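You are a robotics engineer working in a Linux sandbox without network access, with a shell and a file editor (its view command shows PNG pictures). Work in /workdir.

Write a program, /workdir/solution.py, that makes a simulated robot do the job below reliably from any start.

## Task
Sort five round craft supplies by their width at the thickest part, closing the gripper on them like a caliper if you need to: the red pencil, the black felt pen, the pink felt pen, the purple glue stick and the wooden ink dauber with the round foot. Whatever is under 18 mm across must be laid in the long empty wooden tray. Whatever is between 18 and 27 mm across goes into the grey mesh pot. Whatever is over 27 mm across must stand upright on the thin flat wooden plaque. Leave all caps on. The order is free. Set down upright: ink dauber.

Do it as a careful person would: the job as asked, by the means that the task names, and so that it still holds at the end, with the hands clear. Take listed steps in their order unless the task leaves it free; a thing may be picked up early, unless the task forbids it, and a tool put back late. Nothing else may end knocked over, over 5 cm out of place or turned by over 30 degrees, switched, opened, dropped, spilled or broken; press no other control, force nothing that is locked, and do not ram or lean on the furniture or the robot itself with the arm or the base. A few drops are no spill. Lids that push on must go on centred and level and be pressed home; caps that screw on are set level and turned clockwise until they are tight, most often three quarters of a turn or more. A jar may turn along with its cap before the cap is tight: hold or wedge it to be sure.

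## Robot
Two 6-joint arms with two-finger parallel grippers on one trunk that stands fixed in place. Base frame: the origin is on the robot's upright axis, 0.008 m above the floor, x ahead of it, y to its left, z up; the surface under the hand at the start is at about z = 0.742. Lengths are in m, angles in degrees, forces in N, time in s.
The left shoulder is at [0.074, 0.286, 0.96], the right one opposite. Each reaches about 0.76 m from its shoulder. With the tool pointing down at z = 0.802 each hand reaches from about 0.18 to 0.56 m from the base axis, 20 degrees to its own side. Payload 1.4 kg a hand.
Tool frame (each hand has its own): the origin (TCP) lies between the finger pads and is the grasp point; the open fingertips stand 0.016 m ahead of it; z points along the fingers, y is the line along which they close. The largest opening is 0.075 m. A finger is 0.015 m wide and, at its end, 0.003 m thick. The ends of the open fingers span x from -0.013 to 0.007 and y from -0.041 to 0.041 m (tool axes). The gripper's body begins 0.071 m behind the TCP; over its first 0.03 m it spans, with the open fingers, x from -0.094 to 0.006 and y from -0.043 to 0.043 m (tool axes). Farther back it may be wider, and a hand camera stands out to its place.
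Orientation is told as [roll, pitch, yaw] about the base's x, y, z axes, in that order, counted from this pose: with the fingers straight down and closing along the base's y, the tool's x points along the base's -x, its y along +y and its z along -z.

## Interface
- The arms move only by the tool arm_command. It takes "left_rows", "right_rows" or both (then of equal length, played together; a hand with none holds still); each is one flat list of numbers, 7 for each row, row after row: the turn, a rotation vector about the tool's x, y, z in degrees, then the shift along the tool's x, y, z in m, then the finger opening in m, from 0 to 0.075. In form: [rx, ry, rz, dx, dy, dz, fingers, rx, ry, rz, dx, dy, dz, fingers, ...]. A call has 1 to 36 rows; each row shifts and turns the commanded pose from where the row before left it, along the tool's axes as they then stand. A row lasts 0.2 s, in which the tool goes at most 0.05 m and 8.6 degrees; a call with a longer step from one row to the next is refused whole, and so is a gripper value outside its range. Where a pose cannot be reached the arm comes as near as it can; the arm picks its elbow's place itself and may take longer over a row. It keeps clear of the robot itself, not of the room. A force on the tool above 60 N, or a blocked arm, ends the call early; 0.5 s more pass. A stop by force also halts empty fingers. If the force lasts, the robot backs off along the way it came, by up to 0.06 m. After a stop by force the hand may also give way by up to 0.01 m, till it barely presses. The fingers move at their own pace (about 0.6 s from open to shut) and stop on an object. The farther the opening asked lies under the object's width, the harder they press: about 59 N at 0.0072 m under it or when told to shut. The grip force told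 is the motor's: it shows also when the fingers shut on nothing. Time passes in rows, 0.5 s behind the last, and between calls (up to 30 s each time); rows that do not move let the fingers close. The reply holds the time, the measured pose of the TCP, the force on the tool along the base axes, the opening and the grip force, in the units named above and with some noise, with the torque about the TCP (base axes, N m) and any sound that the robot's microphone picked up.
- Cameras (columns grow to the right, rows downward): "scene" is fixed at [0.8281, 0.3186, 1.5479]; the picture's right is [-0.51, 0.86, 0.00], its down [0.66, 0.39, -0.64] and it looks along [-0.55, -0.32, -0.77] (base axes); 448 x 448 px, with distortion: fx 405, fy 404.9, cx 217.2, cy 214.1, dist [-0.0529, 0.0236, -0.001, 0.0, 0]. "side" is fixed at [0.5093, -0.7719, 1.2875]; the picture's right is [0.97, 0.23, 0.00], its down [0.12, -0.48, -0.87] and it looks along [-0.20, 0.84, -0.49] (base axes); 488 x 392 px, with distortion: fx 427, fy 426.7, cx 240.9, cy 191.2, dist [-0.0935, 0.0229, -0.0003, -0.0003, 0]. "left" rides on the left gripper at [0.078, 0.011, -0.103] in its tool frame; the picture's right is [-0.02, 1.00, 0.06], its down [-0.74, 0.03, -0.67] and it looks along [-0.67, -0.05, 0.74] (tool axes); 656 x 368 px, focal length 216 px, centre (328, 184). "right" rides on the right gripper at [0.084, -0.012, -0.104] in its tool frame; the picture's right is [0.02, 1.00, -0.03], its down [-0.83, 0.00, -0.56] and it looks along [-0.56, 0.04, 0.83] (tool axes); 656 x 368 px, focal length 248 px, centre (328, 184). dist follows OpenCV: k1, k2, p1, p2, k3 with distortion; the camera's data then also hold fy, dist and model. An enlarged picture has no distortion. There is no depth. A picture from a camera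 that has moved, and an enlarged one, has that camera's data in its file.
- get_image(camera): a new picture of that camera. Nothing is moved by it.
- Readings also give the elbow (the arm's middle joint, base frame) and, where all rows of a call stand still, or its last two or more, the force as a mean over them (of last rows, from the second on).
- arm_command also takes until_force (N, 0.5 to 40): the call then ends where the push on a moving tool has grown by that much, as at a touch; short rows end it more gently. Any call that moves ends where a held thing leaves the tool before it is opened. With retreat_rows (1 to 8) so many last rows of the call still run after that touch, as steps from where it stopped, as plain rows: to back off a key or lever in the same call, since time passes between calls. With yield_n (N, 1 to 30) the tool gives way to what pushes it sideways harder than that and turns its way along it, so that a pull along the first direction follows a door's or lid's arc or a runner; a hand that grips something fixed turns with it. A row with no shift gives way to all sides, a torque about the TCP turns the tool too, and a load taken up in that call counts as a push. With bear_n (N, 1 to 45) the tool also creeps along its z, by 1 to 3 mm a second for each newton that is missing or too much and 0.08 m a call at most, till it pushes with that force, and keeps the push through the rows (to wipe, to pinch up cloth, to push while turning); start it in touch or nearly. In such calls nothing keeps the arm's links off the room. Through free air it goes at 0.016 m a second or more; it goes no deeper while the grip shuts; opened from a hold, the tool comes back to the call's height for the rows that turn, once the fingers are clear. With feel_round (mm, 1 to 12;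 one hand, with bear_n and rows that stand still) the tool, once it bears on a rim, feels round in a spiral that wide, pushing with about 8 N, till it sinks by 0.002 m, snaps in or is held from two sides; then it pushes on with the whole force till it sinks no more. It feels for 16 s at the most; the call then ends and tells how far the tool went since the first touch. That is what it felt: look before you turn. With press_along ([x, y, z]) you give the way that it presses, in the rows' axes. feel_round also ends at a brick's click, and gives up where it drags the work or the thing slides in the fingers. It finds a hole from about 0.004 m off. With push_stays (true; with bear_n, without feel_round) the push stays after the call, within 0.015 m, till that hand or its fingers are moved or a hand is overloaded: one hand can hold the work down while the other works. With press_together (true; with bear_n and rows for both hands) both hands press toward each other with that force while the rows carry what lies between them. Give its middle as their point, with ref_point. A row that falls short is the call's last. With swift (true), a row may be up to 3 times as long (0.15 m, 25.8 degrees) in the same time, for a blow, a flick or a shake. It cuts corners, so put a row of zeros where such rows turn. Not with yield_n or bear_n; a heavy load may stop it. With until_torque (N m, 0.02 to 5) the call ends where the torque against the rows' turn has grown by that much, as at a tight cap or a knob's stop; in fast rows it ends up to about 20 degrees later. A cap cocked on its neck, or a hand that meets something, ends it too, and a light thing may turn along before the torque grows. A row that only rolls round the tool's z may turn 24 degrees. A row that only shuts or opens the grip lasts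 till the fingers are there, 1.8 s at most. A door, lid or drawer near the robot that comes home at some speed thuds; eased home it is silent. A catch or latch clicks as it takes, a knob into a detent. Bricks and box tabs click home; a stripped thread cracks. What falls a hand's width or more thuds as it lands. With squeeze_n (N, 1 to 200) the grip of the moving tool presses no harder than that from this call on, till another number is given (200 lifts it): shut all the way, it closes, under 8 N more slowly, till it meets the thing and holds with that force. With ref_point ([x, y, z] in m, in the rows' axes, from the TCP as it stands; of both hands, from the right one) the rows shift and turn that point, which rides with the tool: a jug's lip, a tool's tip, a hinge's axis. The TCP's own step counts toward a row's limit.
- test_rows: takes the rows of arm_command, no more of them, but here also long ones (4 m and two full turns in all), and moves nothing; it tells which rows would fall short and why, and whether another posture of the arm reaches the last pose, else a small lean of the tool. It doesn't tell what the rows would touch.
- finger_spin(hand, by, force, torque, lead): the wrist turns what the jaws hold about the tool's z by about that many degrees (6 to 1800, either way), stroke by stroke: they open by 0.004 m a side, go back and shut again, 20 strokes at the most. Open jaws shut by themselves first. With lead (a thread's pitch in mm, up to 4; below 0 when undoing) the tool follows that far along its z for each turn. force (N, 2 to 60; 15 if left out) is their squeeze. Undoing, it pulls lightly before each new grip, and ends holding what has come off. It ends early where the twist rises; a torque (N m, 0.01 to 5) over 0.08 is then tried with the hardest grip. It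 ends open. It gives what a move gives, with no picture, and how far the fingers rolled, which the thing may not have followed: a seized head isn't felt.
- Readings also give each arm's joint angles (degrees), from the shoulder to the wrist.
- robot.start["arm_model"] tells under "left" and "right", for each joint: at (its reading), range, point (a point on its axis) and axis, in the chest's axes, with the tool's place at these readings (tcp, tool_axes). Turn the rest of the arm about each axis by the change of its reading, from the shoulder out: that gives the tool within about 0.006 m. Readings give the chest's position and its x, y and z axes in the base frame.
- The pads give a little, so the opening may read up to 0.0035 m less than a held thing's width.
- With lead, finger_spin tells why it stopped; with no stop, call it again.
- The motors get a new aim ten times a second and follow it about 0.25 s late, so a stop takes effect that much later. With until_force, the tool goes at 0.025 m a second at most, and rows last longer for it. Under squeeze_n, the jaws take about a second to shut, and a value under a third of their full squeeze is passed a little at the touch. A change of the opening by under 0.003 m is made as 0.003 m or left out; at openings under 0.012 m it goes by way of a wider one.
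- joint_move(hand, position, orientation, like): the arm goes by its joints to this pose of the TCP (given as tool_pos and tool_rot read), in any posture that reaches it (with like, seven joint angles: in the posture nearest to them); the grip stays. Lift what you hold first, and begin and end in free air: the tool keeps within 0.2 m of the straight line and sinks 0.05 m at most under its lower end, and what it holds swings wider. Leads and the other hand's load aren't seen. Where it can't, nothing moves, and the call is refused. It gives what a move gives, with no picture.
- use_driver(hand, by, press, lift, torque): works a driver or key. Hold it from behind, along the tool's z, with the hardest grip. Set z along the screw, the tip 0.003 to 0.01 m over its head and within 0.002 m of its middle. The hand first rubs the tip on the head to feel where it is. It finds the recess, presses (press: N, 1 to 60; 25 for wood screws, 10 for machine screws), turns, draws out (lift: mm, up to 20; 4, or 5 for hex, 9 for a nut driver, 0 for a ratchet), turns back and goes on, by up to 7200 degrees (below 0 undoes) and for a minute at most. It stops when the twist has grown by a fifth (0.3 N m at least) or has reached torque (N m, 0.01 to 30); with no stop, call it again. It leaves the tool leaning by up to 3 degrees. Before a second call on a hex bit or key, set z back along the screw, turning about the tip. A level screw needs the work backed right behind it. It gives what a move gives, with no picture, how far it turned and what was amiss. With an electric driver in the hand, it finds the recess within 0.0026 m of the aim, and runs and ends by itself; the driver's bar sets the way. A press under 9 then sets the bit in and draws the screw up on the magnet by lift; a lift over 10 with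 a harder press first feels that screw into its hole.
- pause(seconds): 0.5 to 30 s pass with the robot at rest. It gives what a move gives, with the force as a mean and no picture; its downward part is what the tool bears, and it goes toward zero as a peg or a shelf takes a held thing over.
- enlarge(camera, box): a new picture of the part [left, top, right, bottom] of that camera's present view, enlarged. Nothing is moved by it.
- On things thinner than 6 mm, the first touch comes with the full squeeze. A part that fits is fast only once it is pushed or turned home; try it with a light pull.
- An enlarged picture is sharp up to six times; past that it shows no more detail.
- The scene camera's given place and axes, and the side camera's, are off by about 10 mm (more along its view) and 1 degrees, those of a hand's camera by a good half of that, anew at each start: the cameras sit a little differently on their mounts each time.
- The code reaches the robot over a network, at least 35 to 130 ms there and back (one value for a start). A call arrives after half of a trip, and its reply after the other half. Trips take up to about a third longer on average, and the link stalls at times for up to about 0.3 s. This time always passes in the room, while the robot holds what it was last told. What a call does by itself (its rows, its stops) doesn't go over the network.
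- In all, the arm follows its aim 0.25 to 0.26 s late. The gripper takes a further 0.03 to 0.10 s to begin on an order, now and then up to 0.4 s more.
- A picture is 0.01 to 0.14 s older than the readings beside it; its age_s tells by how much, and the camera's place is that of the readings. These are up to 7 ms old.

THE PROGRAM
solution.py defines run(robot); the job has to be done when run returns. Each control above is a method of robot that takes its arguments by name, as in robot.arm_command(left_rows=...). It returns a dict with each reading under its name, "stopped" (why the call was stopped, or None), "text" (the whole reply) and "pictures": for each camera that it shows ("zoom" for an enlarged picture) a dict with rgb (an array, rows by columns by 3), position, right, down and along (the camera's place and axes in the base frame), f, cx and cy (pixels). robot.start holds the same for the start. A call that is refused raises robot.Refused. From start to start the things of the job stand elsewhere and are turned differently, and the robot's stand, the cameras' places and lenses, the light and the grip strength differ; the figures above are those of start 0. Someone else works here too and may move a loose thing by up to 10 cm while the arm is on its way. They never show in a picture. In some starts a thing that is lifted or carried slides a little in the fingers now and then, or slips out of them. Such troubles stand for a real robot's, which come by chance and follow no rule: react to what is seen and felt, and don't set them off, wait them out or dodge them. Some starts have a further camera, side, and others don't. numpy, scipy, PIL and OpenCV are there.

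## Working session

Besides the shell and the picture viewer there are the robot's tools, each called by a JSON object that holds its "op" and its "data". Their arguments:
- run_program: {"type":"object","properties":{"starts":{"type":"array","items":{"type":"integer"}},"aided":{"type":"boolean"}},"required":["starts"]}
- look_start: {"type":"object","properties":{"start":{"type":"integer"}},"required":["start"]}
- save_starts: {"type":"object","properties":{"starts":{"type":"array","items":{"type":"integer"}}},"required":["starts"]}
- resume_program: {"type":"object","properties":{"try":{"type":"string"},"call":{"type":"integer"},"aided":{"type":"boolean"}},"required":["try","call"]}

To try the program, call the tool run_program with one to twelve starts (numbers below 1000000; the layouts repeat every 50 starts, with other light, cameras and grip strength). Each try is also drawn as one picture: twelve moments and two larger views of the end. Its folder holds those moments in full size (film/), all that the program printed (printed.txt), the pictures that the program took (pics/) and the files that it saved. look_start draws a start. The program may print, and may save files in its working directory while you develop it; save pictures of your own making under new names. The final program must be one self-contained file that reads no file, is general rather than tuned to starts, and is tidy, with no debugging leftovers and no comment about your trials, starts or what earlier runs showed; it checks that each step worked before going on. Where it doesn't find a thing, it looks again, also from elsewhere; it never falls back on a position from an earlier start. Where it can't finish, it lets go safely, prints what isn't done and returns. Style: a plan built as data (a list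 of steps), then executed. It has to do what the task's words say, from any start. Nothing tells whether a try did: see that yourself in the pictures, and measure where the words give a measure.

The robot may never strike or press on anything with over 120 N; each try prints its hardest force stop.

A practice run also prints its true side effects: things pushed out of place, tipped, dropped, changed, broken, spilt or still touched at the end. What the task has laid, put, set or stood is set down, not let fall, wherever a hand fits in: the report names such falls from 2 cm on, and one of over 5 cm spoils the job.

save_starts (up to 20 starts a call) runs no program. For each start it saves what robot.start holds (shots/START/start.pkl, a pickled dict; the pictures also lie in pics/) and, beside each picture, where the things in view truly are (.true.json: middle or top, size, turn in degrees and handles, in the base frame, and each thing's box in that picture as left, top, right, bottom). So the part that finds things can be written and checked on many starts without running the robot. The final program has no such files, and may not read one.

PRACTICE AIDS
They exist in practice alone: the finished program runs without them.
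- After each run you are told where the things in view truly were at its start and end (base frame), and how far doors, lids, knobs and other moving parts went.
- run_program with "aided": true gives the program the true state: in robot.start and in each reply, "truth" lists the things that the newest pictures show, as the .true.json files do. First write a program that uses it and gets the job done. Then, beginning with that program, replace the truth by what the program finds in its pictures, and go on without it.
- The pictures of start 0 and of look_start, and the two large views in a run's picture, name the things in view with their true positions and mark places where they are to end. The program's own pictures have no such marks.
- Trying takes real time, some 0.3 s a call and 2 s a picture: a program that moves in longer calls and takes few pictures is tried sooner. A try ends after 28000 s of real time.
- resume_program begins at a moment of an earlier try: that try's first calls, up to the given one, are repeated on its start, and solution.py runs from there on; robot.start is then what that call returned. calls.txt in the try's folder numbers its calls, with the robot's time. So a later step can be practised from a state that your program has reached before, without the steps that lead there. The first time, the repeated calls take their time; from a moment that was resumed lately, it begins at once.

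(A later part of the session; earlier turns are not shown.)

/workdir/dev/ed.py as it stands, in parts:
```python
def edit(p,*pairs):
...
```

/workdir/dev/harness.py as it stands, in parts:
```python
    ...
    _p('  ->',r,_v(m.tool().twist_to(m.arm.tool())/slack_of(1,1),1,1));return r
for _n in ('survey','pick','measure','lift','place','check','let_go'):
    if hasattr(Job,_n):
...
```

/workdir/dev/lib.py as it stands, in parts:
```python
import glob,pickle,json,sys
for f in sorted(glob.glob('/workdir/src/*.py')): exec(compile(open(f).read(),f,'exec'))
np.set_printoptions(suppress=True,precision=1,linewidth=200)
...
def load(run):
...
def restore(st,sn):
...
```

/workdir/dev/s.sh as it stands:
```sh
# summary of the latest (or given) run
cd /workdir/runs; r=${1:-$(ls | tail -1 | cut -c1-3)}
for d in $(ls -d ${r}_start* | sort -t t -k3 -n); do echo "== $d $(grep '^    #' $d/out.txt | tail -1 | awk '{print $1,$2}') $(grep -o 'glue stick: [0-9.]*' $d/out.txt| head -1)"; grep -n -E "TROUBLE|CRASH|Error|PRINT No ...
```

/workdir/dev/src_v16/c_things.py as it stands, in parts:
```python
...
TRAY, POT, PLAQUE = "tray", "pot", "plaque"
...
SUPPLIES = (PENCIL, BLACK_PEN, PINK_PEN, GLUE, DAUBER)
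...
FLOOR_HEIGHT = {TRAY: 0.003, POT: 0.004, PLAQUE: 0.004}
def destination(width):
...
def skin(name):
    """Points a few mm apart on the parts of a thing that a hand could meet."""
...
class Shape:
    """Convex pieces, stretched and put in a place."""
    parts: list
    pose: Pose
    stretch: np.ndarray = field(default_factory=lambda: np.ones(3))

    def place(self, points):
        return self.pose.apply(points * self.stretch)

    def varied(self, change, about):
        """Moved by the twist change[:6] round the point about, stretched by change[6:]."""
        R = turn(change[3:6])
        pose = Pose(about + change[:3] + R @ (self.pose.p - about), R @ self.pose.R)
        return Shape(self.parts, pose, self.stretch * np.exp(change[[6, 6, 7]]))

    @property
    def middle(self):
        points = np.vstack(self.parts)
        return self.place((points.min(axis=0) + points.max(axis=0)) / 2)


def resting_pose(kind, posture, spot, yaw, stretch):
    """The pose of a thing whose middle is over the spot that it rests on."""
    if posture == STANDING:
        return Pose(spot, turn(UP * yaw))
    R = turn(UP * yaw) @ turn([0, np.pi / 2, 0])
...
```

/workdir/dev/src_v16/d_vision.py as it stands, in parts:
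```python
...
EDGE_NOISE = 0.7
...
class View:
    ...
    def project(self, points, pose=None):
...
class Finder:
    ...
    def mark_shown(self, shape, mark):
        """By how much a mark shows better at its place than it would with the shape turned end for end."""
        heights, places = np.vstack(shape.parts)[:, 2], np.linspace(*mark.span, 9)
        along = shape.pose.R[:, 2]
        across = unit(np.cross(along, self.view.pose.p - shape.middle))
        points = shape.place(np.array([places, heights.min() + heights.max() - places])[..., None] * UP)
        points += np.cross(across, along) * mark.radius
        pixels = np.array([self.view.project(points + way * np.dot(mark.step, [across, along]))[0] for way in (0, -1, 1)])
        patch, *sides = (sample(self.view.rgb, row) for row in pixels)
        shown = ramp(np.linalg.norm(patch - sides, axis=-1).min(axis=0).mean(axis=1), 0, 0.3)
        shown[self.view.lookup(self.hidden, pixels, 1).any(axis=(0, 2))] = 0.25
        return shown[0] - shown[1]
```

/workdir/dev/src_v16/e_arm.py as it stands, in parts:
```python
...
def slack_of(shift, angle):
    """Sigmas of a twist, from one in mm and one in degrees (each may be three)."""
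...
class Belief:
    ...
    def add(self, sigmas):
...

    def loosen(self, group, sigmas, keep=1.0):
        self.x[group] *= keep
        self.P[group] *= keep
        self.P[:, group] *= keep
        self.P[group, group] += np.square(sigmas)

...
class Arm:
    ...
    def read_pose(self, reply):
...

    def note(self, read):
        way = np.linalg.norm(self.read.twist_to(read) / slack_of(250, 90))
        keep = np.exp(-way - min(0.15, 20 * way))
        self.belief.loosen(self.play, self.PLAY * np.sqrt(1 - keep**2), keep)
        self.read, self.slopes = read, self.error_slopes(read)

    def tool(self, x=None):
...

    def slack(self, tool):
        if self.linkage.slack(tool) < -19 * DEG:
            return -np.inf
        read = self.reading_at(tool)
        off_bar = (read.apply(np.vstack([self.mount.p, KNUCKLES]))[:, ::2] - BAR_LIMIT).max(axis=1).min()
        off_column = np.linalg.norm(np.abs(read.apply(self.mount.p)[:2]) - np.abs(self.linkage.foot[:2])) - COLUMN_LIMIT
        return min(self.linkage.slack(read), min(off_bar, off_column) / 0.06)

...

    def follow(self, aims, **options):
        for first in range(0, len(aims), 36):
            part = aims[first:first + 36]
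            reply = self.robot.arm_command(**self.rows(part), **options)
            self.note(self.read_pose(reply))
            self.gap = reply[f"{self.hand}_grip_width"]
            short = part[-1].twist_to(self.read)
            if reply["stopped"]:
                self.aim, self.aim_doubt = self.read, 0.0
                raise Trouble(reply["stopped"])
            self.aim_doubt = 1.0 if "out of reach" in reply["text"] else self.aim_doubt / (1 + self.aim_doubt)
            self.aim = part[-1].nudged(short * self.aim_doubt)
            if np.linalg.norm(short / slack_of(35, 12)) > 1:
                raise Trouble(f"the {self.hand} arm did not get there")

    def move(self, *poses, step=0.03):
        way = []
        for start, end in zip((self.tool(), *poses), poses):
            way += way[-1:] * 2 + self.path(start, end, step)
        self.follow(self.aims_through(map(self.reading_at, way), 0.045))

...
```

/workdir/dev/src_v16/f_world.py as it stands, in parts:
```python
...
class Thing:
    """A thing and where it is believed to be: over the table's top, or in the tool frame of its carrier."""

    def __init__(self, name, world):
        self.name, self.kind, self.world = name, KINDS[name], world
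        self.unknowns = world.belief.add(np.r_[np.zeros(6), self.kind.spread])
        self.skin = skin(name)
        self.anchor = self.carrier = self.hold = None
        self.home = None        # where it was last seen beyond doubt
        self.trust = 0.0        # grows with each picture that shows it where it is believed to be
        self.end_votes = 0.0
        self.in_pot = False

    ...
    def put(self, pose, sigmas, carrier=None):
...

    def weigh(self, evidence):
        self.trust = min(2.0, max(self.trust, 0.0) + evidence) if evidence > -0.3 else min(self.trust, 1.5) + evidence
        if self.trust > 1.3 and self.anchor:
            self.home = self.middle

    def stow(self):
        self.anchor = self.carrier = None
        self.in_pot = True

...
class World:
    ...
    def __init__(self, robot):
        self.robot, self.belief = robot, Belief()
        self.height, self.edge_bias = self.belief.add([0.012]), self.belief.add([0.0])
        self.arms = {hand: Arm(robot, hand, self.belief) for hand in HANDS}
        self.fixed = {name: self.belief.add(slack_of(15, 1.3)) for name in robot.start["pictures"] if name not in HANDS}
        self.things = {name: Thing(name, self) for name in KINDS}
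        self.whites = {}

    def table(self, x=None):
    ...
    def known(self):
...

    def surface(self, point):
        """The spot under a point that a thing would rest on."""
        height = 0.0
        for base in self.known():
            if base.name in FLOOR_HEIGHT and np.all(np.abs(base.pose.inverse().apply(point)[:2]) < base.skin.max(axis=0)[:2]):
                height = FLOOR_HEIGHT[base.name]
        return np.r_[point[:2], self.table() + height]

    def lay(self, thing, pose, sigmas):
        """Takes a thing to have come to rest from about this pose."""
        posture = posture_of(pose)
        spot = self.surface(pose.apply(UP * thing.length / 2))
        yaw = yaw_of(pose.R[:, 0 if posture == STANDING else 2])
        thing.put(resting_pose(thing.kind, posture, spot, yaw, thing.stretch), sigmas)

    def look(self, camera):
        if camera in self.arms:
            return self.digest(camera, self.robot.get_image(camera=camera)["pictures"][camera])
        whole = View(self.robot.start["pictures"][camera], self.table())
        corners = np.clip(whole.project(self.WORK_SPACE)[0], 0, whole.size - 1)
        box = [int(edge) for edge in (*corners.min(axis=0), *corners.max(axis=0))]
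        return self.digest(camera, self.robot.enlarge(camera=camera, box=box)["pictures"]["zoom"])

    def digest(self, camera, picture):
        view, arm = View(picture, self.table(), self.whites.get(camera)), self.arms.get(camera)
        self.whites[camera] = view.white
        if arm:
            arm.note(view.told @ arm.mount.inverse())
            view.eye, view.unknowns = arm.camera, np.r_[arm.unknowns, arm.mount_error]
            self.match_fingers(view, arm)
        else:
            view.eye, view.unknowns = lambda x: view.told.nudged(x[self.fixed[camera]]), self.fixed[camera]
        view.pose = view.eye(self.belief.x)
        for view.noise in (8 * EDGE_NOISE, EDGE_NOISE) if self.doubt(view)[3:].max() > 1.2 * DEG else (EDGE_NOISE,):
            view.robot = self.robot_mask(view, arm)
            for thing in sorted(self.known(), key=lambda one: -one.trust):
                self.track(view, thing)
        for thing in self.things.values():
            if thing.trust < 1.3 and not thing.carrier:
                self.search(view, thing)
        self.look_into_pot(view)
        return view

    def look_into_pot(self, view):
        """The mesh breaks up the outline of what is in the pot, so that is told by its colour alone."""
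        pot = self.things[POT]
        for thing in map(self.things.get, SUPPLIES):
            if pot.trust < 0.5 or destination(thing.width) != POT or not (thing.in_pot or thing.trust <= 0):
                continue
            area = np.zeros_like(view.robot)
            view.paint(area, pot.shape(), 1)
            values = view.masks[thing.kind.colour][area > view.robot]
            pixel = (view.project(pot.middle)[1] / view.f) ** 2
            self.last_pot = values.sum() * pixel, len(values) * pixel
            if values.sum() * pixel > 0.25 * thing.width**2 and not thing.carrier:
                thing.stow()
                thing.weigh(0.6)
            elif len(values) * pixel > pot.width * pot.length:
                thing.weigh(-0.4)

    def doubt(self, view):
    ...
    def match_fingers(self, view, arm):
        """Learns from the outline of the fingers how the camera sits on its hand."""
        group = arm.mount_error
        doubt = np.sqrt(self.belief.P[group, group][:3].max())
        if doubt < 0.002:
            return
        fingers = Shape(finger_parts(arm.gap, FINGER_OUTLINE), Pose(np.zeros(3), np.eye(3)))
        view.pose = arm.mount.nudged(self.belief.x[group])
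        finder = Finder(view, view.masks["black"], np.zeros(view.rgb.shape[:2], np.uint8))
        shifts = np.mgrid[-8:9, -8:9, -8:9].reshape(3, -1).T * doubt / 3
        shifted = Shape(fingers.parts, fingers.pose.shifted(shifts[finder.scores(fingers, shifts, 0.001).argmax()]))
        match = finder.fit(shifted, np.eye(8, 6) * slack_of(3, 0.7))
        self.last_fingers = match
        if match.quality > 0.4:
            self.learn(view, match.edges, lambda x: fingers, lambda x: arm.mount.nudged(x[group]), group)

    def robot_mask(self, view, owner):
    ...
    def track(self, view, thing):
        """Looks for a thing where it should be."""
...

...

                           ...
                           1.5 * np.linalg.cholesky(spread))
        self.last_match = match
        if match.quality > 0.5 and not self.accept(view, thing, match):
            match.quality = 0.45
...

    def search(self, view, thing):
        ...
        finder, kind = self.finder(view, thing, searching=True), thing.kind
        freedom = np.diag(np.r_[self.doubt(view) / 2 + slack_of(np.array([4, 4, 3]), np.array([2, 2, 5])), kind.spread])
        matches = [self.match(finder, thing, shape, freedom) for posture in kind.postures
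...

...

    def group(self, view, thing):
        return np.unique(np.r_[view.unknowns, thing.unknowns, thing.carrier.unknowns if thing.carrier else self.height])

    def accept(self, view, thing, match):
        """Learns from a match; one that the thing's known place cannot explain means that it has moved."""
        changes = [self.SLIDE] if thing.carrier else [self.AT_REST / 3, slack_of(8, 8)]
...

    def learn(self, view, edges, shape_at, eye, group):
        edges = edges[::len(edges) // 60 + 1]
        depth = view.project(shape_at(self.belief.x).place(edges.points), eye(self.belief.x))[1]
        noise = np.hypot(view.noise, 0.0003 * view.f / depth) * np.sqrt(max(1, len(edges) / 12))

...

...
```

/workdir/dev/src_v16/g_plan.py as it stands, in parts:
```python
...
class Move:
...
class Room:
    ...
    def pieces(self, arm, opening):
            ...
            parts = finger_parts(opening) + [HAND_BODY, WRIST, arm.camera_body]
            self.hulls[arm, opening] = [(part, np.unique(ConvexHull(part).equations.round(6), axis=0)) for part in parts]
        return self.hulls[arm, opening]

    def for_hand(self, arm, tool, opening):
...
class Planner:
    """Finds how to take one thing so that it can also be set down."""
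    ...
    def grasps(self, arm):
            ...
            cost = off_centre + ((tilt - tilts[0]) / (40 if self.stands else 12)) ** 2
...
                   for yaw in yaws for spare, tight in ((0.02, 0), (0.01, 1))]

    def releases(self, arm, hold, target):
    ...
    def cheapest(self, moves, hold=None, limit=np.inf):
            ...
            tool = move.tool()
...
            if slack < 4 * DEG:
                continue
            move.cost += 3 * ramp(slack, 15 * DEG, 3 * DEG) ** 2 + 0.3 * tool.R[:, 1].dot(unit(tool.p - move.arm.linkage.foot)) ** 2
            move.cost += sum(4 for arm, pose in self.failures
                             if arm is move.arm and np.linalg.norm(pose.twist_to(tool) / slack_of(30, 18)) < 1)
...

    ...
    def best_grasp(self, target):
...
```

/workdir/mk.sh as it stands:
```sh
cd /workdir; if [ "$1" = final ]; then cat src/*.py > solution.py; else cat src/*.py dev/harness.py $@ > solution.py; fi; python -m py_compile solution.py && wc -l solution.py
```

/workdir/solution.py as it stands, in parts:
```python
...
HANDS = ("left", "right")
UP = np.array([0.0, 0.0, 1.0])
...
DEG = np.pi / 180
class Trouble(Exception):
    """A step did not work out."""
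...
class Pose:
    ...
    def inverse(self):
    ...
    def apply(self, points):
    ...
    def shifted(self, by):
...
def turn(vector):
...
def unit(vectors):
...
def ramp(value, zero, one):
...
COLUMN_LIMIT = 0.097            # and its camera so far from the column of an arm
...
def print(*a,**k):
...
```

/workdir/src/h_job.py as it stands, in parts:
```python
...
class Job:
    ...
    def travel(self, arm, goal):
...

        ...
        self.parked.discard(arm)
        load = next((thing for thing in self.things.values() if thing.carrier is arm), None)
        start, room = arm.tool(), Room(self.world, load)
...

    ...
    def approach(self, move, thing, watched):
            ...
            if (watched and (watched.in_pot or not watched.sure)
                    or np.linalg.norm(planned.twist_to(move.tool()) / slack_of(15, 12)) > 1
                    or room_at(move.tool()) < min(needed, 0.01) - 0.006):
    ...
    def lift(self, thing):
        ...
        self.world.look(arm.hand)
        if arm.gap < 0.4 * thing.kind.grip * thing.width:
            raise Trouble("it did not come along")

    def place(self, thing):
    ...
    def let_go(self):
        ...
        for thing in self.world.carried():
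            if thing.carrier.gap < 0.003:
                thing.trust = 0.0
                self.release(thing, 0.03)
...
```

```bash
cd /workdir && export OMP_NUM_THREADS=1; cat > dev/e1.py <<'E'
exec(open('/workdir/dev/ed.py').read())
edit('src/h_job.py',
("""        if arm.gap < 0.4 * thing.kind.grip * thing.width:
            raise Trouble("it did not come along")
""","""        if arm.gap < 0.5 * thing.kind.grip * thing.width:
            raise Trouble("it is not held well")
"""),
("""            if thing.carrier.gap < 0.003:
""","""            thing.carrier.rest()
            if thing.carrier.shut_on_nothing:
"""),
("next((thing for thing in self.things.values() if thing.carrier is arm), None)","next((thing for thing in self.world.carried() if thing.carrier is arm), None)"))
edit('src/e_arm.py',
("""    def follow(self, aims, **options):
""","""    def take_in(self, reply):
        self.note(self.read_pose(reply))
        self.gap = reply[f"{self.hand}_grip_width"]

    @property
    def shut_on_nothing(self):
        return self.opening == 0 and self.gap < 0.003

    def rest(self):
        self.take_in(self.robot.pause(seconds=1.0))

    def follow(self, aims, **options):
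        \"\"\"Sends the arm through the aims and checks that it, and what it holds, got there.\"\"\"
"""),
("""            self.note(self.read_pose(reply))
            self.gap = reply[f"{self.hand}_grip_width"]
            short""","""            self.take_in(reply)
            short"""),
("""                raise Trouble(f"the {self.hand} arm did not get there")
""","""                raise Trouble(f"the {self.hand} arm did not get there")
            if self.shut_on_nothing:
                raise Trouble(f"the {self.hand} hand is empty")
"""),
("""        off_column = np.linalg.norm(np.abs(read.apply(self.mount.p)[:2]) - np.abs(self.linkage.foot[:2])) - COLUMN_LIMIT
        return min(self.linkage.slack(read), min(off_bar, off_column) / 0.06)""",
"""        to_column = np.linalg.norm(np.abs(read.apply(self.mount.p)[:2]) - np.abs(self.linkage.foot[:2]))
        return min(self.linkage.slack(read), min(off_bar, to_column - COLUMN_LIMIT) / 0.06)"""),
("""    def slack(self, tool):
        if self.linkage""","""    def slack(self, tool):
        \"\"\"How well a pose is within reach and clear of the robot's body, as an angle; negative if it is not.\"\"\"
        if tool.R[2, 2] > -0.2 or self.linkage"""),
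("""    def note(self, read):
""","""    def note(self, read):
        \"\"\"Takes a new reading; the farther the arm has moved, the less of its play is still known.\"\"\"
"""),
("""    def loosen(self, group, sigmas, keep=1.0):
""","""    def loosen(self, group, sigmas, keep=1.0):
        \"\"\"Keeps a share of what is known of some unknowns, and adds fresh doubt.\"\"\"
"""),
("""    def move(self, *poses, step=0.03):
""","""    def move(self, *poses, step=0.03):
        \"\"\"Goes through the poses by that step for each row, and lingers at each so as not to cut corners.\"\"\"
"""))
edit('src/f_world.py',
("""in the tool frame of its carrier.\"\"\"
""","""in the tool frame of its carrier.\"\"\"
    LIKELY, SURE, CERTAIN = 0.65, 1.25, 2.0     # degrees of trust
"""),
("""        self.anchor = self.carrier = self.hold = None
""","""        self.anchor = None      # the pose from which its unknowns count
        self.carrier = self.hold = None
"""),
("""        self.end_votes = 0.0
        self.in_pot""","""        self.end_votes = 0.0    # for its ends being the way round that they are believed to be
        self.in_pot"""),
(("    def weigh(","    def stow("),'''    def in_hand(self):
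        return self.carrier.tool().inverse() @ self.pose

    def take(self, arm):
        """From now on it goes with the arm, centred and lined up between the fingers."""
        hold = arm.tool().inverse() @ self.pose
        axes = turn(np.cross(hold.R[:, 2], unit(hold.R[:, 2] * [1, 0, 1]))) @ hold.R
        self.put(arm.tool() @ Pose(hold.p * [1, 0, 1], axes), sigmas_of((1, 0.7, 1), 1.5), arm)

    def weigh(self, evidence):
        """Adds what a picture tells; one that clearly speaks against the believed place ends being sure."""
        before = max(self.trust, 0.0) if evidence > -0.3 else min(self.trust, self.SURE + 0.25)
        self.trust = min(self.CERTAIN, before + evidence)
        if self.sure and self.anchor:
            self.home = self.middle

'''),
("""    @property
    def stretch(self):""","""    @property
    def sure(self):
        return self.trust > self.SURE

    @property
    def half_size(self):
        return self.skin.max(axis=0)[:2]

    @property
    def stretch(self):"""),
("""    SWAY =""","""    SETTLING = slack_of(np.array([5, 5, 0.5]), np.array([0.5, 0.5, 4]))
    SWAY ="""),
("""        self.fixed = {name: self.belief.add(slack_of(15, 1.3)) for name in robot.start["pictures"] if name not in HANDS}
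""","""        self.fixed = {camera: self.belief.add(slack_of(15, 1.3))
                      for camera in robot.start["pictures"] if camera not in HANDS}
"""),
("""    def surface(self, point):""","""    def carried(self):
        return [thing for thing in self.things.values() if thing.carrier]

    def surface(self, point):"""),
(("        height = 0.0\n        for base","    def lay("),"""        floors = [FLOOR_HEIGHT[base.name] for base in self.known()
                  if base.name in FLOOR_HEIGHT and all(np.abs(base.pose.inverse().apply(point)[:2]) < base.half_size)]
        return np.r_[point[:2], self.table() + max(floors, default=0.0)]

"""),
("""    def look(self, camera):
""","""    def look(self, camera):
        \"\"\"Takes a picture, of a fixed camera only the part that shows the work, and learns from it.\"\"\"
"""),
("""        for view.noise in (8 * EDGE_NOISE, EDGE_NOISE) if self.doubt(view)[3:].max() > 1.2 * DEG else (EDGE_NOISE,):
            view.robot = self.robot_mask(view, arm)
""","""        rough_pass = [8 * EDGE_NOISE] if self.doubt(view)[3:].max() > 1.2 * DEG else []
        for noise in rough_pass + [EDGE_NOISE]:
            view.noise, view.robot = noise, self.robot_mask(view, arm)
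"""),
("if thing.trust < 1.3 and not thing.carrier:","if not (thing.sure or thing.carrier):"),
("if pot.trust < 0.5 or destination","if pot.trust < pot.LIKELY or destination"),
("""            self.last_pot = values.sum() * pixel, len(values) * pixel\n""",""),
("""        self.last_fingers = match\n""",""),("""        self.last_match = match\n""",""),
("""        freedom = np.diag(np.r_[self.doubt(view) / 2 + slack_of(np.array([4, 4, 3]), np.array([2, 2, 5])), kind.spread])""",
"""        freedom = np.diag(np.r_[self.doubt(view) / 2 + slack_of((4, 4, 3), (2, 2, 5)), kind.spread])"""),
("""    def learn(self, view, edges, shape_at, eye, group):
""","""    def learn(self, view, edges, shape_at, eye, group):
        \"\"\"Feeds edges to the filter; shape_at and eye give the shape and the camera's pose from the unknowns.\"\"\"
"""),
("""    def group(self, view, thing):
        return np.unique(np.r_[view.unknowns, thing.unknowns, thing.carrier.unknowns if thing.carrier else self.height])
""","""    def group(self, view, thing):
        \"\"\"The unknowns that bear on where a thing shows in a view.\"\"\"
        support = thing.carrier.unknowns if thing.carrier else self.height
        return np.unique(np.r_[view.unknowns, thing.unknowns, support])
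"""))
edit('src/g_plan.py',
("""            slack = min(move.arm.slack(tool), move.arm.slack(tool.shifted(UP * move.dip))) if tool.R[2, 2] < -0.2 else -1
""","""            slack = min(move.arm.slack(tool), move.arm.slack(tool.shifted(UP * move.dip)))
"""),
("""            move.cost += 3 * ramp(slack, 15 * DEG, 3 * DEG) ** 2 + 0.3 * tool.R[:, 1].dot(unit(tool.p - move.arm.linkage.foot)) ** 2
""","""            sideways = tool.R[:, 1] @ unit(tool.p - move.arm.linkage.foot)
            move.cost += 3 * ramp(slack, 15 * DEG, 3 * DEG) ** 2 + 0.3 * sideways**2
"""),
("""            self.hulls[arm, opening] = [(part, np.unique(ConvexHull(part).equations.round(6), axis=0)) for part in parts]
""","""            self.hulls[arm, opening] = [(part, np.unique(ConvexHull(part).equations.round(6), axis=0))
                                        for part in parts]
"""),
("""            yield [Move(arm, partial(self.grasp_pose, yaw, tilt * DEG, station), thing.width + spare, 0.03, cost + tight)
                   for yaw in yaws for spare, tight in ((0.02, 0), (0.01, 1))]
""","""            poses = [partial(self.grasp_pose, yaw, tilt * DEG, station) for yaw in yaws]
            yield [Move(arm, pose, thing.width + spare, 0.03, cost + tight)
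                   for pose in poses for spare, tight in ((0.02, 0), (0.01, 1))]
"""))
edit('src/d_vision.py',
("""        pixels = np.array([self.view.project(points + way * np.dot(mark.step, [across, along]))[0] for way in (0, -1, 1)])
""","""        step = np.dot(mark.step, [across, along])
        pixels = self.view.project(np.array([points, points - step, points + step]))[0]
"""))
import re,glob
for f in glob.glob('/workdir/src/*.py')+glob.glob('/workdir/dev/*.py'):
    if f.endswith('e1.py'): continue
    s=open(f).read();t=s.replace('slack_of','sigmas_of')
    if '/src/' in f: t='\n'.join(re.sub(r'np\.array\(\[([\d., ]+)\]\)',r'(\1)',l) if 'sigmas_of' in l else l for l in t.split('\n'))
    if t!=s: open(f,'w').write(t)
E
python dev/e1.py; printf '\n' | cat - src/c_things.py > /tmp/c && cp /tmp/c src/c_things.py;  printf '\n' | cat - src/d_vision.py > /tmp/c && cp /tmp/c src/d_vision.py; sh mk.sh final; awk 'length>120{print FILENAME": "FNR": "$0}' src/*.py; grep -n -B3 "^# -----" solution.py | grep -v "^--" | awk 'NR%4==1' | cut -c1-60; python -m pyflakes solution.py 2>&1 | head -5; cat > dev/off4.py <<'E'
exec(open('/workdir/dev/lib.py').read())
for run,shifts in (('014_start33',[(-.02,0),(-.04,0),(-.02,.05),(-.02,-.05)]),('014_start28',[(-.03,0),(-.03,.04),(-.05,0)]),('014_start30',[(.02,0),(.04,0),(.03,.08),(.03,-.06)]),('013_start22',[(.05,0),(.07,.03)])):
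    st,log=load(run)
    for dx,dy in shifts:
        w=restore(st,log[5][2]);o=[]
        for t in w.things.values(): t.anchor=t.anchor.shifted([dx,dy,0])
        for n in SUPPLIES:
            t=w.things[n];p=Planner(w,t,[]);g=p.best_grasp(w.things[destination(t.width)]);h=None if g else p.best_grasp(None)
            o.append(f"{n[:4]} {t.middle[0]:.3f} "+(f"{g.arm.hand[0]}{g.cost:.1f}" if g else 'stage' if h else 'NONE'))
        print(run,dx,dy,f'tray {w.things[TRAY].middle[0]:.3f} pot {w.things[POT].middle[0]:.3f}',*o,sep=' | ')
E
python dev/off4.py
```

```text
1499 solution.py
23-    """A step did not work out."""
85-    return np.array(list(product(xs, ys, zs)), float) / 1
195-                for at in np.linspace(ends[0], ends[1], 
300-    return STANDING if abs(pose.R[2, 2]) > 0.7 else LYIN
562-        return shown[0] - shown[1]
615-        return True
753-        return Pose(np.array([x, y * self.side, z]), too
1069-        return self.belief.update(misses, np.r_[group, 
1240-        return best
python3.13: No module named pyflakes
014_start33 | -0.02 | 0 | tray 0.225 pot 0.455 | red  0.230 r4.2 | blac 0.183 l6.5 | pink 0.191 l3.5 | glue 0.379 r1.4 | ink  0.335 r0.2
014_start33 | -0.04 | 0 | tray 0.205 pot 0.435 | red  0.210 l5.6 | blac 0.163 l11.1 | pink 0.171 l5.5 | glue 0.359 l0.8 | ink  0.315 r0.2
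014_start33 | -0.02 | 0.05 | tray 0.225 pot 0.455 | red  0.230 l3.5 | blac 0.183 l5.5 | pink 0.191 l3.5 | glue 0.379 l1.0 | ink  0.335 r0.2
014_start33 | -0.02 | -0.05 | tray 0.225 pot 0.455 | red  0.230 r4.1 | blac 0.183 l5.0 | pink 0.191 l3.6 | glue 0.379 r1.0 | ink  0.335 r0.2
014_start28 | -0.03 | 0 | tray 0.282 pot 0.478 | red  0.281 r2.7 | blac 0.192 l6.1 | pink 0.202 l2.5 | glue 0.351 l2.2 | ink  0.454 r0.2
014_start28 | -0.03 | 0.04 | tray 0.282 pot 0.478 | red  0.281 l0.4 | blac 0.192 l3.9 | pink 0.202 l2.5 | glue 0.351 l2.0 | ink  0.454 r0.2
014_start28 | -0.05 | 0 | tray 0.262 pot 0.458 | red  0.261 r5.1 | blac 0.172 NONE | pink 0.182 l2.6 | glue 0.331 l2.0 | ink  0.434 r0.2
014_start30 | 0.02 | 0 | tray 0.499 pot 0.648 | red  0.439 l7.0 | blac 0.424 l0.8 | pink 0.393 l1.6 | glue 0.553 r7.3 | ink  0.435 r0.4
014_start30 | 0.04 | 0 | tray 0.519 pot 0.668 | red  0.459 l7.9 | blac 0.444 l0.8 | pink 0.413 l1.8 | glue 0.573 r9.3 | ink  0.455 r0.7
014_start30 | 0.03 | 0.08 | tray 0.509 pot 0.658 | red  0.449 l3.4 | blac 0.434 l0.9 | pink 0.403 l0.9 | glue 0.563 r9.1 | ink  0.445 r0.7
014_start30 | 0.03 | -0.06 | tray 0.509 pot 0.658 | red  0.449 r4.1 | blac 0.434 l1.6 | pink 0.403 l4.0 | glue 0.563 r7.0 | ink  0.445 r0.7
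013_start22 | 0.05 | 0 | tray 0.432 pot 0.632 | red  0.402 r1.4 | blac 0.365 l0.8 | pink 0.356 l0.9 | glue 0.548 r5.6 | ink  0.516 r0.4
013_start22 | 0.07 | 0.03 | tray 0.452 pot 0.652 | red  0.422 r4.3 | blac 0.385 l0.8 | pink 0.376 l0.9 | glue 0.568 r7.8 | ink  0.536 r0.7
```

```bash
cd /workdir && sed -i "s/'check','let_go')/'check','let_go','put_back')/" dev/harness.py && sh mk.sh
```

```text
1584 solution.py
```

{"op": "run_program", "data": {"starts": [133,58,59,60,61,62,63,78]}}

```text
start 133: the program ran to its end; ended at 275 s after 136 calls; force stops 0; side effects: none; picture: runs/017_start133/film.png
truly, at the start (base frame, m): black felt pen middle [0.211, 0.276, 0.765], turned -87.0 degrees; pencil tray top [0.249, 0.103, 0.762], turned -156.0 degrees; pink felt pen middle [0.219, -0.014, 0.765], turned -87.0 degrees; red pencil middle [0.254, -0.131, 0.763], turned -43.0 degrees; ink dauber middle [0.357, -0.23, 0.792], turned -62.0 degrees; plaque 2 face top [0.436, -0.192, 0.763], turned 81.0 degrees; glue stick middle [0.401, -0.074, 0.801], turned -99.0 degrees; pen pot top [0.477, 0.006, 0.763], turned -53.0 degrees; crumpled pink paper ball middle [0.442, -0.296, 0.772], turned -69.0 degrees; wooden plaque middle [0.436, -0.192, 0.761], turned 81.0 degrees; rubber stamp middle [0.541, -0.189, 0.796], turned -81.0 degrees; glue stick cap middle [0.401, -0.074, 0.841], turned -99.0 degrees; bone folder middle [0.559, 0.187, 0.762], turned -26.0 degrees; lilac blossom paper middle [0.557, 0.437, 0.761], its own corners [[0.588, 0.514, 0.759], [0.597, 0.364, 0.759], [0.597, 0.364, 0.76], [0.588, 0.514, 0.76]], 51% lying open; black felt pen cap middle [0.161, 0.273, 0.765], turned -87.0 degrees; pencil tray middle [0.249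, 0.103, 0.765], turned -156.0 degrees
truly, at the end (base frame, m): black felt pen middle [0.235, 0.135, 0.768], turned -66.0 degrees; pencil tray top [0.249, 0.103, 0.762], turned -156.0 degrees; pink felt pen middle [0.25, 0.103, 0.768], turned -66.0 degrees; red pencil middle [0.263, 0.072, 0.766], turned 24.0 degrees; ink dauber middle [0.435, -0.193, 0.796], turned -60.0 degrees; plaque 2 face top [0.436, -0.192, 0.763], turned 81.0 degrees; glue stick middle [0.478, 0.006, 0.805], turned -66.0 degrees; pen pot top [0.477, 0.006, 0.763], turned -53.0 degrees; crumpled pink paper ball middle [0.442, -0.296, 0.772], turned -69.0 degrees; red paper vase middle [0.539, 0.561, 0.78], turned -121.0 degrees; lilac blossom paper middle [0.557, 0.437, 0.761], its own corners [[0.588, 0.514, 0.759], [0.597, 0.364, 0.759], [0.597, 0.364, 0.76], [0.588, 0.514, 0.76]], 51% lying open; crumpled green paper ball middle [0.416, 0.742, 0.773], turned -87.0 degrees; wooden plaque middle [0.436, -0.192, 0.761], turned 81.0 degrees; black felt pen cap middle [0.189, 0.114, 0.768], turned -66.0 degrees; pencil tray middle [0.249, 0.103, 0.765], turned -156.0 degrees; beige paper flower middle [0.621, 0.657, 0.809], turned -41.0 degrees
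truly, parts that move: ink pad lid turns from 0 (shut) to 120 (open) degrees: -0 at the start, -0 to -0 on the way, -0 at the end

start 58: the program ran to its end; ended at 214 s after 119 calls; force stops 0; side effects: none; picture: runs/017_start58/film.png
truly, at the start (base frame, m): black felt pen middle [0.294, 0.198, 0.755], turned -94.0 degrees; pencil tray top [0.36, 0.063, 0.752], turned 167.0 degrees; pink felt pen middle [0.263, -0.09, 0.755], turned -94.0 degrees; red pencil middle [0.322, -0.186, 0.752], turned 26.0 degrees; ink dauber middle [0.409, -0.195, 0.781], turned -167.0 degrees; plaque 2 face top [0.508, -0.293, 0.753], turned -51.0 degrees; glue stick middle [0.382, -0.292, 0.786], turned -100.0 degrees; pen pot top [0.513, -0.143, 0.753], turned 68.0 degrees; glue stick cap middle [0.382, -0.292, 0.82], turned -100.0 degrees; crumpled pink paper ball middle [0.458, -0.378, 0.762], turned -140.0 degrees; wooden plaque middle [0.508, -0.293, 0.751], turned -51.0 degrees; pen pot middle [0.513, -0.143, 0.801], turned 68.0 degrees; black felt pen cap middle [0.244, 0.202, 0.755], turned -94.0 degrees; rubber stamp middle [0.646, -0.335, 0.786], turned -44.0 degrees; pencil tray middle [0.36, 0.063, 0.755], turned 167.0 degrees; lilac blossom paper middle [0.657, 0.313, 0.75], its own corners [[0.699, 0.385, 0.749], [0.688, 0.235, 0.749], [0.688, 0.235, 0.749], [0.699, 0.385, 0.749]], 51% lying open
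truly, at the end (base frame, m): black felt pen middle [0.368, 0.096, 0.758], turned -103.0 degrees; pencil tray top [0.36, 0.063, 0.752], turned 167.0 degrees; pink felt pen middle [0.352, 0.029, 0.758], turned -103.0 degrees; red pencil middle [0.358, 0.061, 0.755], turned -13.0 degrees; ink dauber middle [0.508, -0.291, 0.785], turned 178.0 degrees; plaque 2 face top [0.508, -0.293, 0.753], turned -51.0 degrees; glue stick middle [0.511, -0.143, 0.79], turned -81.0 degrees; pen pot top [0.512, -0.143, 0.753], turned 68.0 degrees; crumpled pink paper ball middle [0.458, -0.378, 0.762], turned -140.0 degrees; wooden plaque middle [0.508, -0.293, 0.751], turned -51.0 degrees; black felt pen cap middle [0.319, 0.108, 0.758], turned -103.0 degrees; glue stick cap middle [0.511, -0.143, 0.825], turned -81.0 degrees
truly, parts that move: ink pad lid turns from 0 (shut) to 120 (open) degrees: -0 at the start, -0 to -0 on the way, -0 at the end; sharpener crank turns from 0 (shut) to 360 (open) degrees: 0 at the start, 0 to 0 on the way, 0 at the end

start 59: the program ran to its end; ended at 296 s after 165 calls; force stops 0; side effects: none; picture: runs/017_start59/film.png
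truly, at the start (base frame, m): black felt pen middle [0.228, 0.281, 0.75], turned -87.0 degrees; pencil tray top [0.304, 0.143, 0.746], turned 65.0 degrees; pink felt pen middle [0.233, -0.01, 0.75], turned -87.0 degrees; red pencil middle [0.299, -0.166, 0.747], turned 12.0 degrees; ink dauber middle [0.403, -0.186, 0.776], turned -102.0 degrees; plaque 2 face top [0.494, -0.138, 0.747], turned -18.0 degrees; glue stick middle [0.393, -0.115, 0.783], turned -97.0 degrees; pen pot top [0.501, 0.036, 0.748], turned -159.0 degrees; crumpled pink paper ball middle [0.534, -0.308, 0.757], turned -48.0 degrees; glue stick cap middle [0.393, -0.115, 0.82], turned -97.0 degrees; pencil tray middle [0.304, 0.143, 0.749], turned 65.0 degrees; wooden plaque middle [0.494, -0.138, 0.745], turned -18.0 degrees; rubber stamp middle [0.6, -0.237, 0.78], turned -112.0 degrees; lilac blossom paper middle [0.574, 0.439, 0.745], its own corners [[0.606, 0.516, 0.744], [0.614, 0.366, 0.744], [0.614, 0.366, 0.744], [0.606, 0.516, 0.744]], 51% lying open; black felt pen cap middle [0.177, 0.278, 0.75], turned -87.0 degrees; bone folder middle [0.6, 0.171, 0.746], turned -2.0 degrees
truly, at the end (base frame, m): black felt pen middle [0.274, 0.157, 0.753], turned -25.0 degrees; pencil tray top [0.304, 0.143, 0.746], turned 65.0 degrees; pink felt pen middle [0.335, 0.131, 0.753], turned -25.0 degrees; red pencil middle [0.303, 0.142, 0.75], turned 65.0 degrees; ink dauber middle [0.496, -0.137, 0.78], turned -99.0 degrees; plaque 2 face top [0.493, -0.138, 0.747], turned -18.0 degrees; glue stick middle [0.501, 0.037, 0.788], turned -76.0 degrees; pen pot top [0.501, 0.036, 0.748], turned -159.0 degrees; red paper vase middle [0.542, 0.599, 0.765], turned -64.0 degrees; crumpled pink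 paper ball middle [0.534, -0.308, 0.757], turned -48.0 degrees; lilac blossom paper middle [0.574, 0.439, 0.745], its own corners [[0.606, 0.516, 0.744], [0.614, 0.366, 0.744], [0.614, 0.366, 0.744], [0.606, 0.516, 0.744]], 51% lying open; pencil tray middle [0.304, 0.143, 0.749], turned 65.0 degrees; black felt pen cap middle [0.252, 0.111, 0.753], turned -25.0 degrees
truly, parts that move: sharpener crank turns from 0 (shut) to 360 (open) degrees: 0 at the start, 0 to 0 on the way, 0 at the end; ink pad lid turns from 0 (shut) to 120 (open) degrees: -0 at the start, -0 to -0 on the way, -0 at the end

start 60: the program ran to its end; ended at 226 s after 131 calls; force stops 0; side effects: none; picture: runs/017_start60/film.png
truly, at the start (base frame, m): black felt pen middle [0.266, 0.249, 0.757], turned -97.0 degrees; pencil tray top [0.306, 0.08, 0.754], turned 179.0 degrees; pink felt pen middle [0.223, -0.038, 0.757], turned -97.0 degrees; red pencil middle [0.246, -0.165, 0.755], turned 34.0 degrees; ink dauber middle [0.418, -0.227, 0.784], turned -100.0 degrees; plaque 2 face top [0.485, -0.142, 0.755], turned 176.0 degrees; glue stick middle [0.385, -0.146, 0.79], turned -79.0 degrees; pen pot top [0.503, -0.047, 0.755], turned -7.0 degrees; crumpled pink paper ball middle [0.447, -0.323, 0.765], turned -121.0 degrees; rubber stamp middle [0.509, -0.279, 0.788], turned -59.0 degrees; glue stick cap middle [0.385, -0.146, 0.825], turned -79.0 degrees; wooden plaque middle [0.485, -0.142, 0.753], turned 176.0 degrees; black felt pen cap middle [0.216, 0.255, 0.757], turned -97.0 degrees; shavings tray middle [0.604, -0.409, 0.776], turned -97.0 degrees; pencil tray middle [0.306, 0.08, 0.757], turned 179.0 degrees; lilac blossom paper middle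 [0.634, 0.347, 0.753], its own corners [[0.679, 0.417, 0.751], [0.661, 0.268, 0.751], [0.661, 0.268, 0.752], [0.679, 0.417, 0.752]], 51% lying open
truly, at the end (base frame, m): black felt pen middle [0.304, 0.045, 0.76], turned -91.0 degrees; pencil tray top [0.306, 0.08, 0.754], turned 179.0 degrees; pink felt pen middle [0.306, 0.08, 0.76], turned -91.0 degrees; red pencil middle [0.305, 0.114, 0.758], turned -1.0 degrees; ink dauber middle [0.485, -0.141, 0.788], turned -111.0 degrees; plaque 2 face top [0.485, -0.142, 0.755], turned 176.0 degrees; glue stick middle [0.502, -0.049, 0.794], turned -74.0 degrees; pen pot top [0.503, -0.047, 0.755], turned -7.0 degrees; crumpled pink paper ball middle [0.447, -0.323, 0.765], turned -121.0 degrees; rubber stamp middle [0.509, -0.279, 0.788], turned -59.0 degrees; shavings tray middle [0.604, -0.409, 0.776], turned -97.0 degrees; pink felt pen cap middle [0.256, 0.081, 0.76], turned -91.0 degrees
truly, parts that move: ink pad lid turns from 0 (shut) to 120 (open) degrees: -0 at the start, -0 to -0 on the way, -0 at the end; sharpener crank turns from 0 (shut) to 360 (open) degrees: 0 at the start, 0 to 0 on the way, 0 at the end

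start 61: the program ran to its end; ended at 221 s after 126 calls; force stops 0; side effects: none; picture: runs/017_start61/film.png
truly, at the start (base frame, m): black felt pen middle [0.261, 0.29, 0.754], turned -94.0 degrees; pencil tray top [0.285, 0.182, 0.751], turned 8.0 degrees; pink felt pen middle [0.233, 0.002, 0.754], turned -94.0 degrees; red pencil middle [0.307, -0.111, 0.752], turned -101.0 degrees; ink dauber middle [0.372, -0.155, 0.781], turned -128.0 degrees; plaque 2 face top [0.464, -0.216, 0.752], turned 172.0 degrees; glue stick middle [0.374, -0.11, 0.788], turned -110.0 degrees; pen pot top [0.458, -0.01, 0.752], turned -57.0 degrees; glue stick cap middle [0.374, -0.11, 0.826], turned -110.0 degrees; black felt pen cap middle [0.21, 0.294, 0.754], turned -94.0 degrees; pencil tray middle [0.285, 0.182, 0.754], turned 8.0 degrees; pink felt pen cap middle [0.182, 0.005, 0.754], turned -94.0 degrees; pen pot middle [0.458, -0.01, 0.796], turned -57.0 degrees; wooden plaque middle [0.464, -0.216, 0.75], turned 172.0 degrees; bone folder middle [0.489, 0.116, 0.751], turned -13.0 degrees; crumpled pink paper ball middle [0.45, -0.304, 0.761], turned -78.0 degrees
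truly, at the end (base frame, m): black felt pen middle [0.282, 0.218, 0.757], turned -82.0 degrees; pencil tray top [0.285, 0.182, 0.751], turned 8.0 degrees; pink felt pen middle [0.293, 0.148, 0.757], turned -82.0 degrees; red pencil middle [0.281, 0.182, 0.755], turned 8.0 degrees; ink dauber middle [0.463, -0.215, 0.785], turned -42.0 degrees; plaque 2 face top [0.464, -0.216, 0.752], turned 172.0 degrees; glue stick middle [0.457, -0.009, 0.792], turned -105.0 degrees; pen pot top [0.458, -0.01, 0.752], turned -57.0 degrees; crumpled pink paper ball middle [0.45, -0.304, 0.761], turned -78.0 degrees; black felt pen cap middle [0.232, 0.211, 0.757], turned -82.0 degrees; pencil tray middle [0.285, 0.182, 0.754], turned 8.0 degrees; pink felt pen cap middle [0.243, 0.141, 0.757], turned -82.0 degrees; wooden plaque middle [0.464, -0.216, 0.75], turned 172.0 degrees; lilac blossom paper middle [0.623, 0.408, 0.75], its own corners [[0.664, 0.481, 0.748], [0.654, 0.331, 0.748], [0.654, 0.331, 0.749], [0.664, 0.481, 0.749]], 51% lying open; crumpled green paper ball middle [0.545, 0.725, 0.76], turned -83.0 degrees; pencil shaving middle [0.628, -0.348, 0.762], turned -24.0 degrees
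truly, parts that move: ink pad lid turns from 0 (shut) to 120 (open) degrees: -0 at the start, -0 to -0 on the way, -0 at the end; sharpener crank turns from 0 (shut) to 360 (open) degrees: 0 at the start, 0 to 0 on the way, 0 at the end

start 62: the program ran to its end; ended at 279 s after 142 calls; force stops 0; side effects: none; picture: runs/017_start62/film.png
truly, at the start (base frame, m): black felt pen middle [0.222, 0.305, 0.756], turned -85.0 degrees; pencil tray top [0.309, 0.148, 0.752], turned 89.0 degrees; pink felt pen middle [0.237, 0.015, 0.756], turned -85.0 degrees; red pencil middle [0.313, -0.195, 0.753], turned -40.0 degrees; ink dauber middle [0.429, -0.233, 0.782], turned -67.0 degrees; plaque 2 face top [0.51, -0.111, 0.753], turned -52.0 degrees; glue stick middle [0.412, -0.075, 0.787], turned -92.0 degrees; pen pot top [0.521, 0.02, 0.754], turned -109.0 degrees; crumpled pink paper ball middle [0.493, -0.269, 0.762], turned -91.0 degrees; bone folder middle [0.495, 0.189, 0.752], turned -7.0 degrees; pencil tray middle [0.309, 0.148, 0.755], turned 89.0 degrees; glue stick cap middle [0.412, -0.075, 0.823], turned -92.0 degrees; rubber stamp middle [0.599, -0.189, 0.786], turned -91.0 degrees; wooden plaque middle [0.51, -0.111, 0.751], turned -52.0 degrees; black felt pen cap middle [0.172, 0.301, 0.756], turned -85.0 degrees; lilac blossom paper middle [0.563, 0.475, 0.751], its own corners [[0.592, 0.553, 0.75], [0.605, 0.404, 0.75], [0.605, 0.404, 0.75], [0.592, 0.553, 0.75]], 51% lying open
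truly, at the end (base frame, m): black felt pen middle [0.343, 0.15, 0.759], turned -1.0 degrees; pencil tray top [0.309, 0.148, 0.752], turned 89.0 degrees; pink felt pen middle [0.273, 0.147, 0.759], turned 179.0 degrees; red pencil middle [0.308, 0.147, 0.756], turned 89.0 degrees; ink dauber middle [0.51, -0.111, 0.786], turned -55.0 degrees; plaque 2 face top [0.51, -0.111, 0.753], turned -52.0 degrees; glue stick middle [0.519, 0.022, 0.792], turned -76.0 degrees; pen pot top [0.52, 0.021, 0.754], turned -109.0 degrees; pink felt pen cap middle [0.274, 0.198, 0.759], turned 179.0 degrees; lilac blossom paper middle [0.563, 0.475, 0.751], its own corners [[0.592, 0.553, 0.75], [0.605, 0.404, 0.75], [0.605, 0.404, 0.75], [0.592, 0.553, 0.75]], 51% lying open; crumpled pink paper ball middle [0.493, -0.269, 0.762], turned -91.0 degrees; pencil tray middle [0.309, 0.148, 0.755], turned 89.0 degrees; bone folder middle [0.495, 0.189, 0.752], turned -7.0 degrees; black felt pen cap middle [0.342, 0.099, 0.759], turned -1.0 degrees
truly, parts that move: sharpener crank turns from 0 (shut) to 360 (open) degrees: 0 at the start, 0 to 0 on the way, 0 at the end; ink pad lid turns from 0 (shut) to 120 (open) degrees: -0 at the start, -0 to -0 on the way, -0 at the end

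start 63: the program ran to its end; ended at 235 s after 133 calls; force stops 0; side effects: none; picture: runs/017_start63/film.png
truly, at the start (base frame, m): black felt pen middle [0.248, 0.272, 0.762], turned -90.0 degrees; pencil tray top [0.284, 0.169, 0.759], turned -11.0 degrees; pink felt pen middle [0.238, -0.018, 0.762], turned -90.0 degrees; red pencil middle [0.253, -0.146, 0.76], turned 117.0 degrees; ink dauber middle [0.389, -0.103, 0.788], turned 147.0 degrees; plaque 2 face top [0.499, -0.218, 0.76], turned -94.0 degrees; glue stick middle [0.383, -0.304, 0.793], turned -106.0 degrees; pen pot top [0.496, -0.008, 0.76], turned -100.0 degrees; glue stick cap middle [0.383, -0.304, 0.828], turned -106.0 degrees; crumpled pink paper ball middle [0.468, -0.339, 0.77], turned -137.0 degrees; wooden plaque middle [0.499, -0.218, 0.758], turned -94.0 degrees; pencil tray middle [0.284, 0.169, 0.762], turned -11.0 degrees; rubber stamp middle [0.58, -0.221, 0.793], turned -99.0 degrees; bone folder middle [0.548, 0.177, 0.759], turned 32.0 degrees; black felt pen cap middle [0.197, 0.272, 0.762], turned -90.0 degrees; lilac blossom paper middle [0.602, 0.412, 0.758], its own corners [[0.638, 0.487, 0.756], [0.638, 0.337, 0.756], [0.638, 0.337, 0.756], [0.638, 0.487, 0.756]], 51% lying open
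truly, at the end (base frame, m): black felt pen middle [0.284, 0.168, 0.765], turned -101.0 degrees; pencil tray top [0.284, 0.168, 0.759], turned -11.0 degrees; pink felt pen middle [0.29, 0.202, 0.765], turned -102.0 degrees; red pencil middle [0.277, 0.135, 0.763], turned 169.0 degrees; ink dauber middle [0.497, -0.218, 0.792], turned 127.0 degrees; plaque 2 face top [0.499, -0.218, 0.76], turned -94.0 degrees; glue stick middle [0.499, -0.007, 0.797], turned -95.0 degrees; pen pot top [0.493, -0.008, 0.76], turned -104.0 degrees; crumpled pink paper ball middle [0.468, -0.339, 0.77], turned -137.0 degrees; pink felt pen cap middle [0.24, 0.213, 0.765], turned -102.0 degrees; black felt pen cap middle [0.234, 0.178, 0.765], turned -101.0 degrees; pencil tray middle [0.284, 0.168, 0.762], turned -11.0 degrees; cotton swab middle [0.612, 0.528, 0.793], turned -98.0 degrees; cotton swab middle [0.615, 0.528, 0.793], turned 20.0 degrees; cotton swab middle [0.615, 0.535, 0.793], turned 15.0 degrees; cotton swab middle [0.619, 0.523, 0.793], turned -7.0 degrees
truly, parts that move: ink pad lid turns from 0 (shut) to 120 (open) degrees: -0 at the start, -0 to -0 on the way, -0 at the end; sharpener crank turns from 0 (shut) to 360 (open) degrees: 0 at the start, 0 to 0 on the way, 0 at the end

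start 78: the program ran to its end; ended at 221 s after 126 calls; force stops 0; side effects: none; picture: runs/017_start78/film.png
truly, at the start (base frame, m): black felt pen middle [0.223, 0.308, 0.753], turned -86.0 degrees; pencil tray top [0.31, 0.2, 0.749], turned 4.0 degrees; pink felt pen middle [0.234, 0.018, 0.753], turned -86.0 degrees; red pencil middle [0.309, -0.147, 0.75], turned -89.0 degrees; ink dauber middle [0.482, -0.228, 0.779], turned -141.0 degrees; plaque 2 face top [0.504, -0.128, 0.75], turned 63.0 degrees; glue stick middle [0.379, -0.049, 0.786], turned -88.0 degrees; pen pot top [0.504, 0.058, 0.751], turned -97.0 degrees; crumpled pink paper ball middle [0.528, -0.28, 0.759], turned -118.0 degrees; pencil tray middle [0.31, 0.2, 0.753], turned 4.0 degrees; bone folder middle [0.5, 0.186, 0.749], turned -60.0 degrees; rubber stamp middle [0.595, -0.236, 0.784], turned -108.0 degrees; wooden plaque middle [0.504, -0.128, 0.749], turned 63.0 degrees; glue stick cap middle [0.379, -0.049, 0.823], turned -88.0 degrees; black felt pen cap middle [0.173, 0.304, 0.753], turned -86.0 degrees; lilac blossom paper middle [0.567, 0.473, 0.748], its own corners [[0.597, 0.55, 0.747], [0.608, 0.4, 0.747], [0.608, 0.4, 0.747], [0.597, 0.55, 0.747]], 51% lying open
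truly, at the end (base frame, m): black felt pen middle [0.314, 0.2, 0.756], turned -86.0 degrees; pencil tray top [0.31, 0.2, 0.749], turned 4.0 degrees; pink felt pen middle [0.311, 0.234, 0.756], turned -86.0 degrees; red pencil middle [0.31, 0.166, 0.753], turned 5.0 degrees; ink dauber middle [0.502, -0.129, 0.783], turned -130.0 degrees; plaque 2 face top [0.504, -0.128, 0.75], turned 63.0 degrees; glue stick middle [0.503, 0.058, 0.79], turned -69.0 degrees; pen pot top [0.504, 0.058, 0.751], turned -97.0 degrees; pink felt pen cap middle [0.26, 0.23, 0.756], turned -86.0 degrees; black felt pen cap middle [0.263, 0.196, 0.756], turned -86.0 degrees; pencil tray middle [0.31, 0.2, 0.753], turned 4.0 degrees; lilac blossom paper middle [0.567, 0.473, 0.748], its own corners [[0.597, 0.55, 0.747], [0.608, 0.4, 0.747], [0.608, 0.4, 0.747], [0.597, 0.55, 0.747]], 51% lying open; red paper vase middle [0.551, 0.632, 0.767], turned -67.0 degrees; crumpled pink paper ball middle [0.528, -0.28, 0.759], turned -118.0 degrees; bone folder middle [0.5, 0.186, 0.749], turned -60.0 degrees
truly, parts that move: sharpener crank turns from 0 (shut) to 360 (open) degrees: 0 at the start, 0 to 0 on the way, 0 at the end; ink pad lid turns from 0 (shut) to 120 (open) degrees: -0 at the start, -0 to -0 on the way, -0 at the end
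```

```bash
cd /workdir && sh dev/s.sh; ls runs/017_start58 | grep -v "^v0"
```

```text
== 017_start58 #119 214s glue stick: 23.2
== 017_start59 #165 296s glue stick: 24.3
129:TROUBLE place red pencil this grip cannot set it down there
== 017_start60 #131 226s glue stick: 24.2
== 017_start61 #126 221s glue stick: 24.9
== 017_start62 #142 279s glue stick: 23.1
== 017_start63 #133 234s glue stick: 23.7
== 017_start78 #126 220s glue stick: 24.2
== 017_start133 #136 274s glue stick: 26.2
calls.txt
film
film.png
log.pkl
out.txt
pics
printed.txt
solution.py
```

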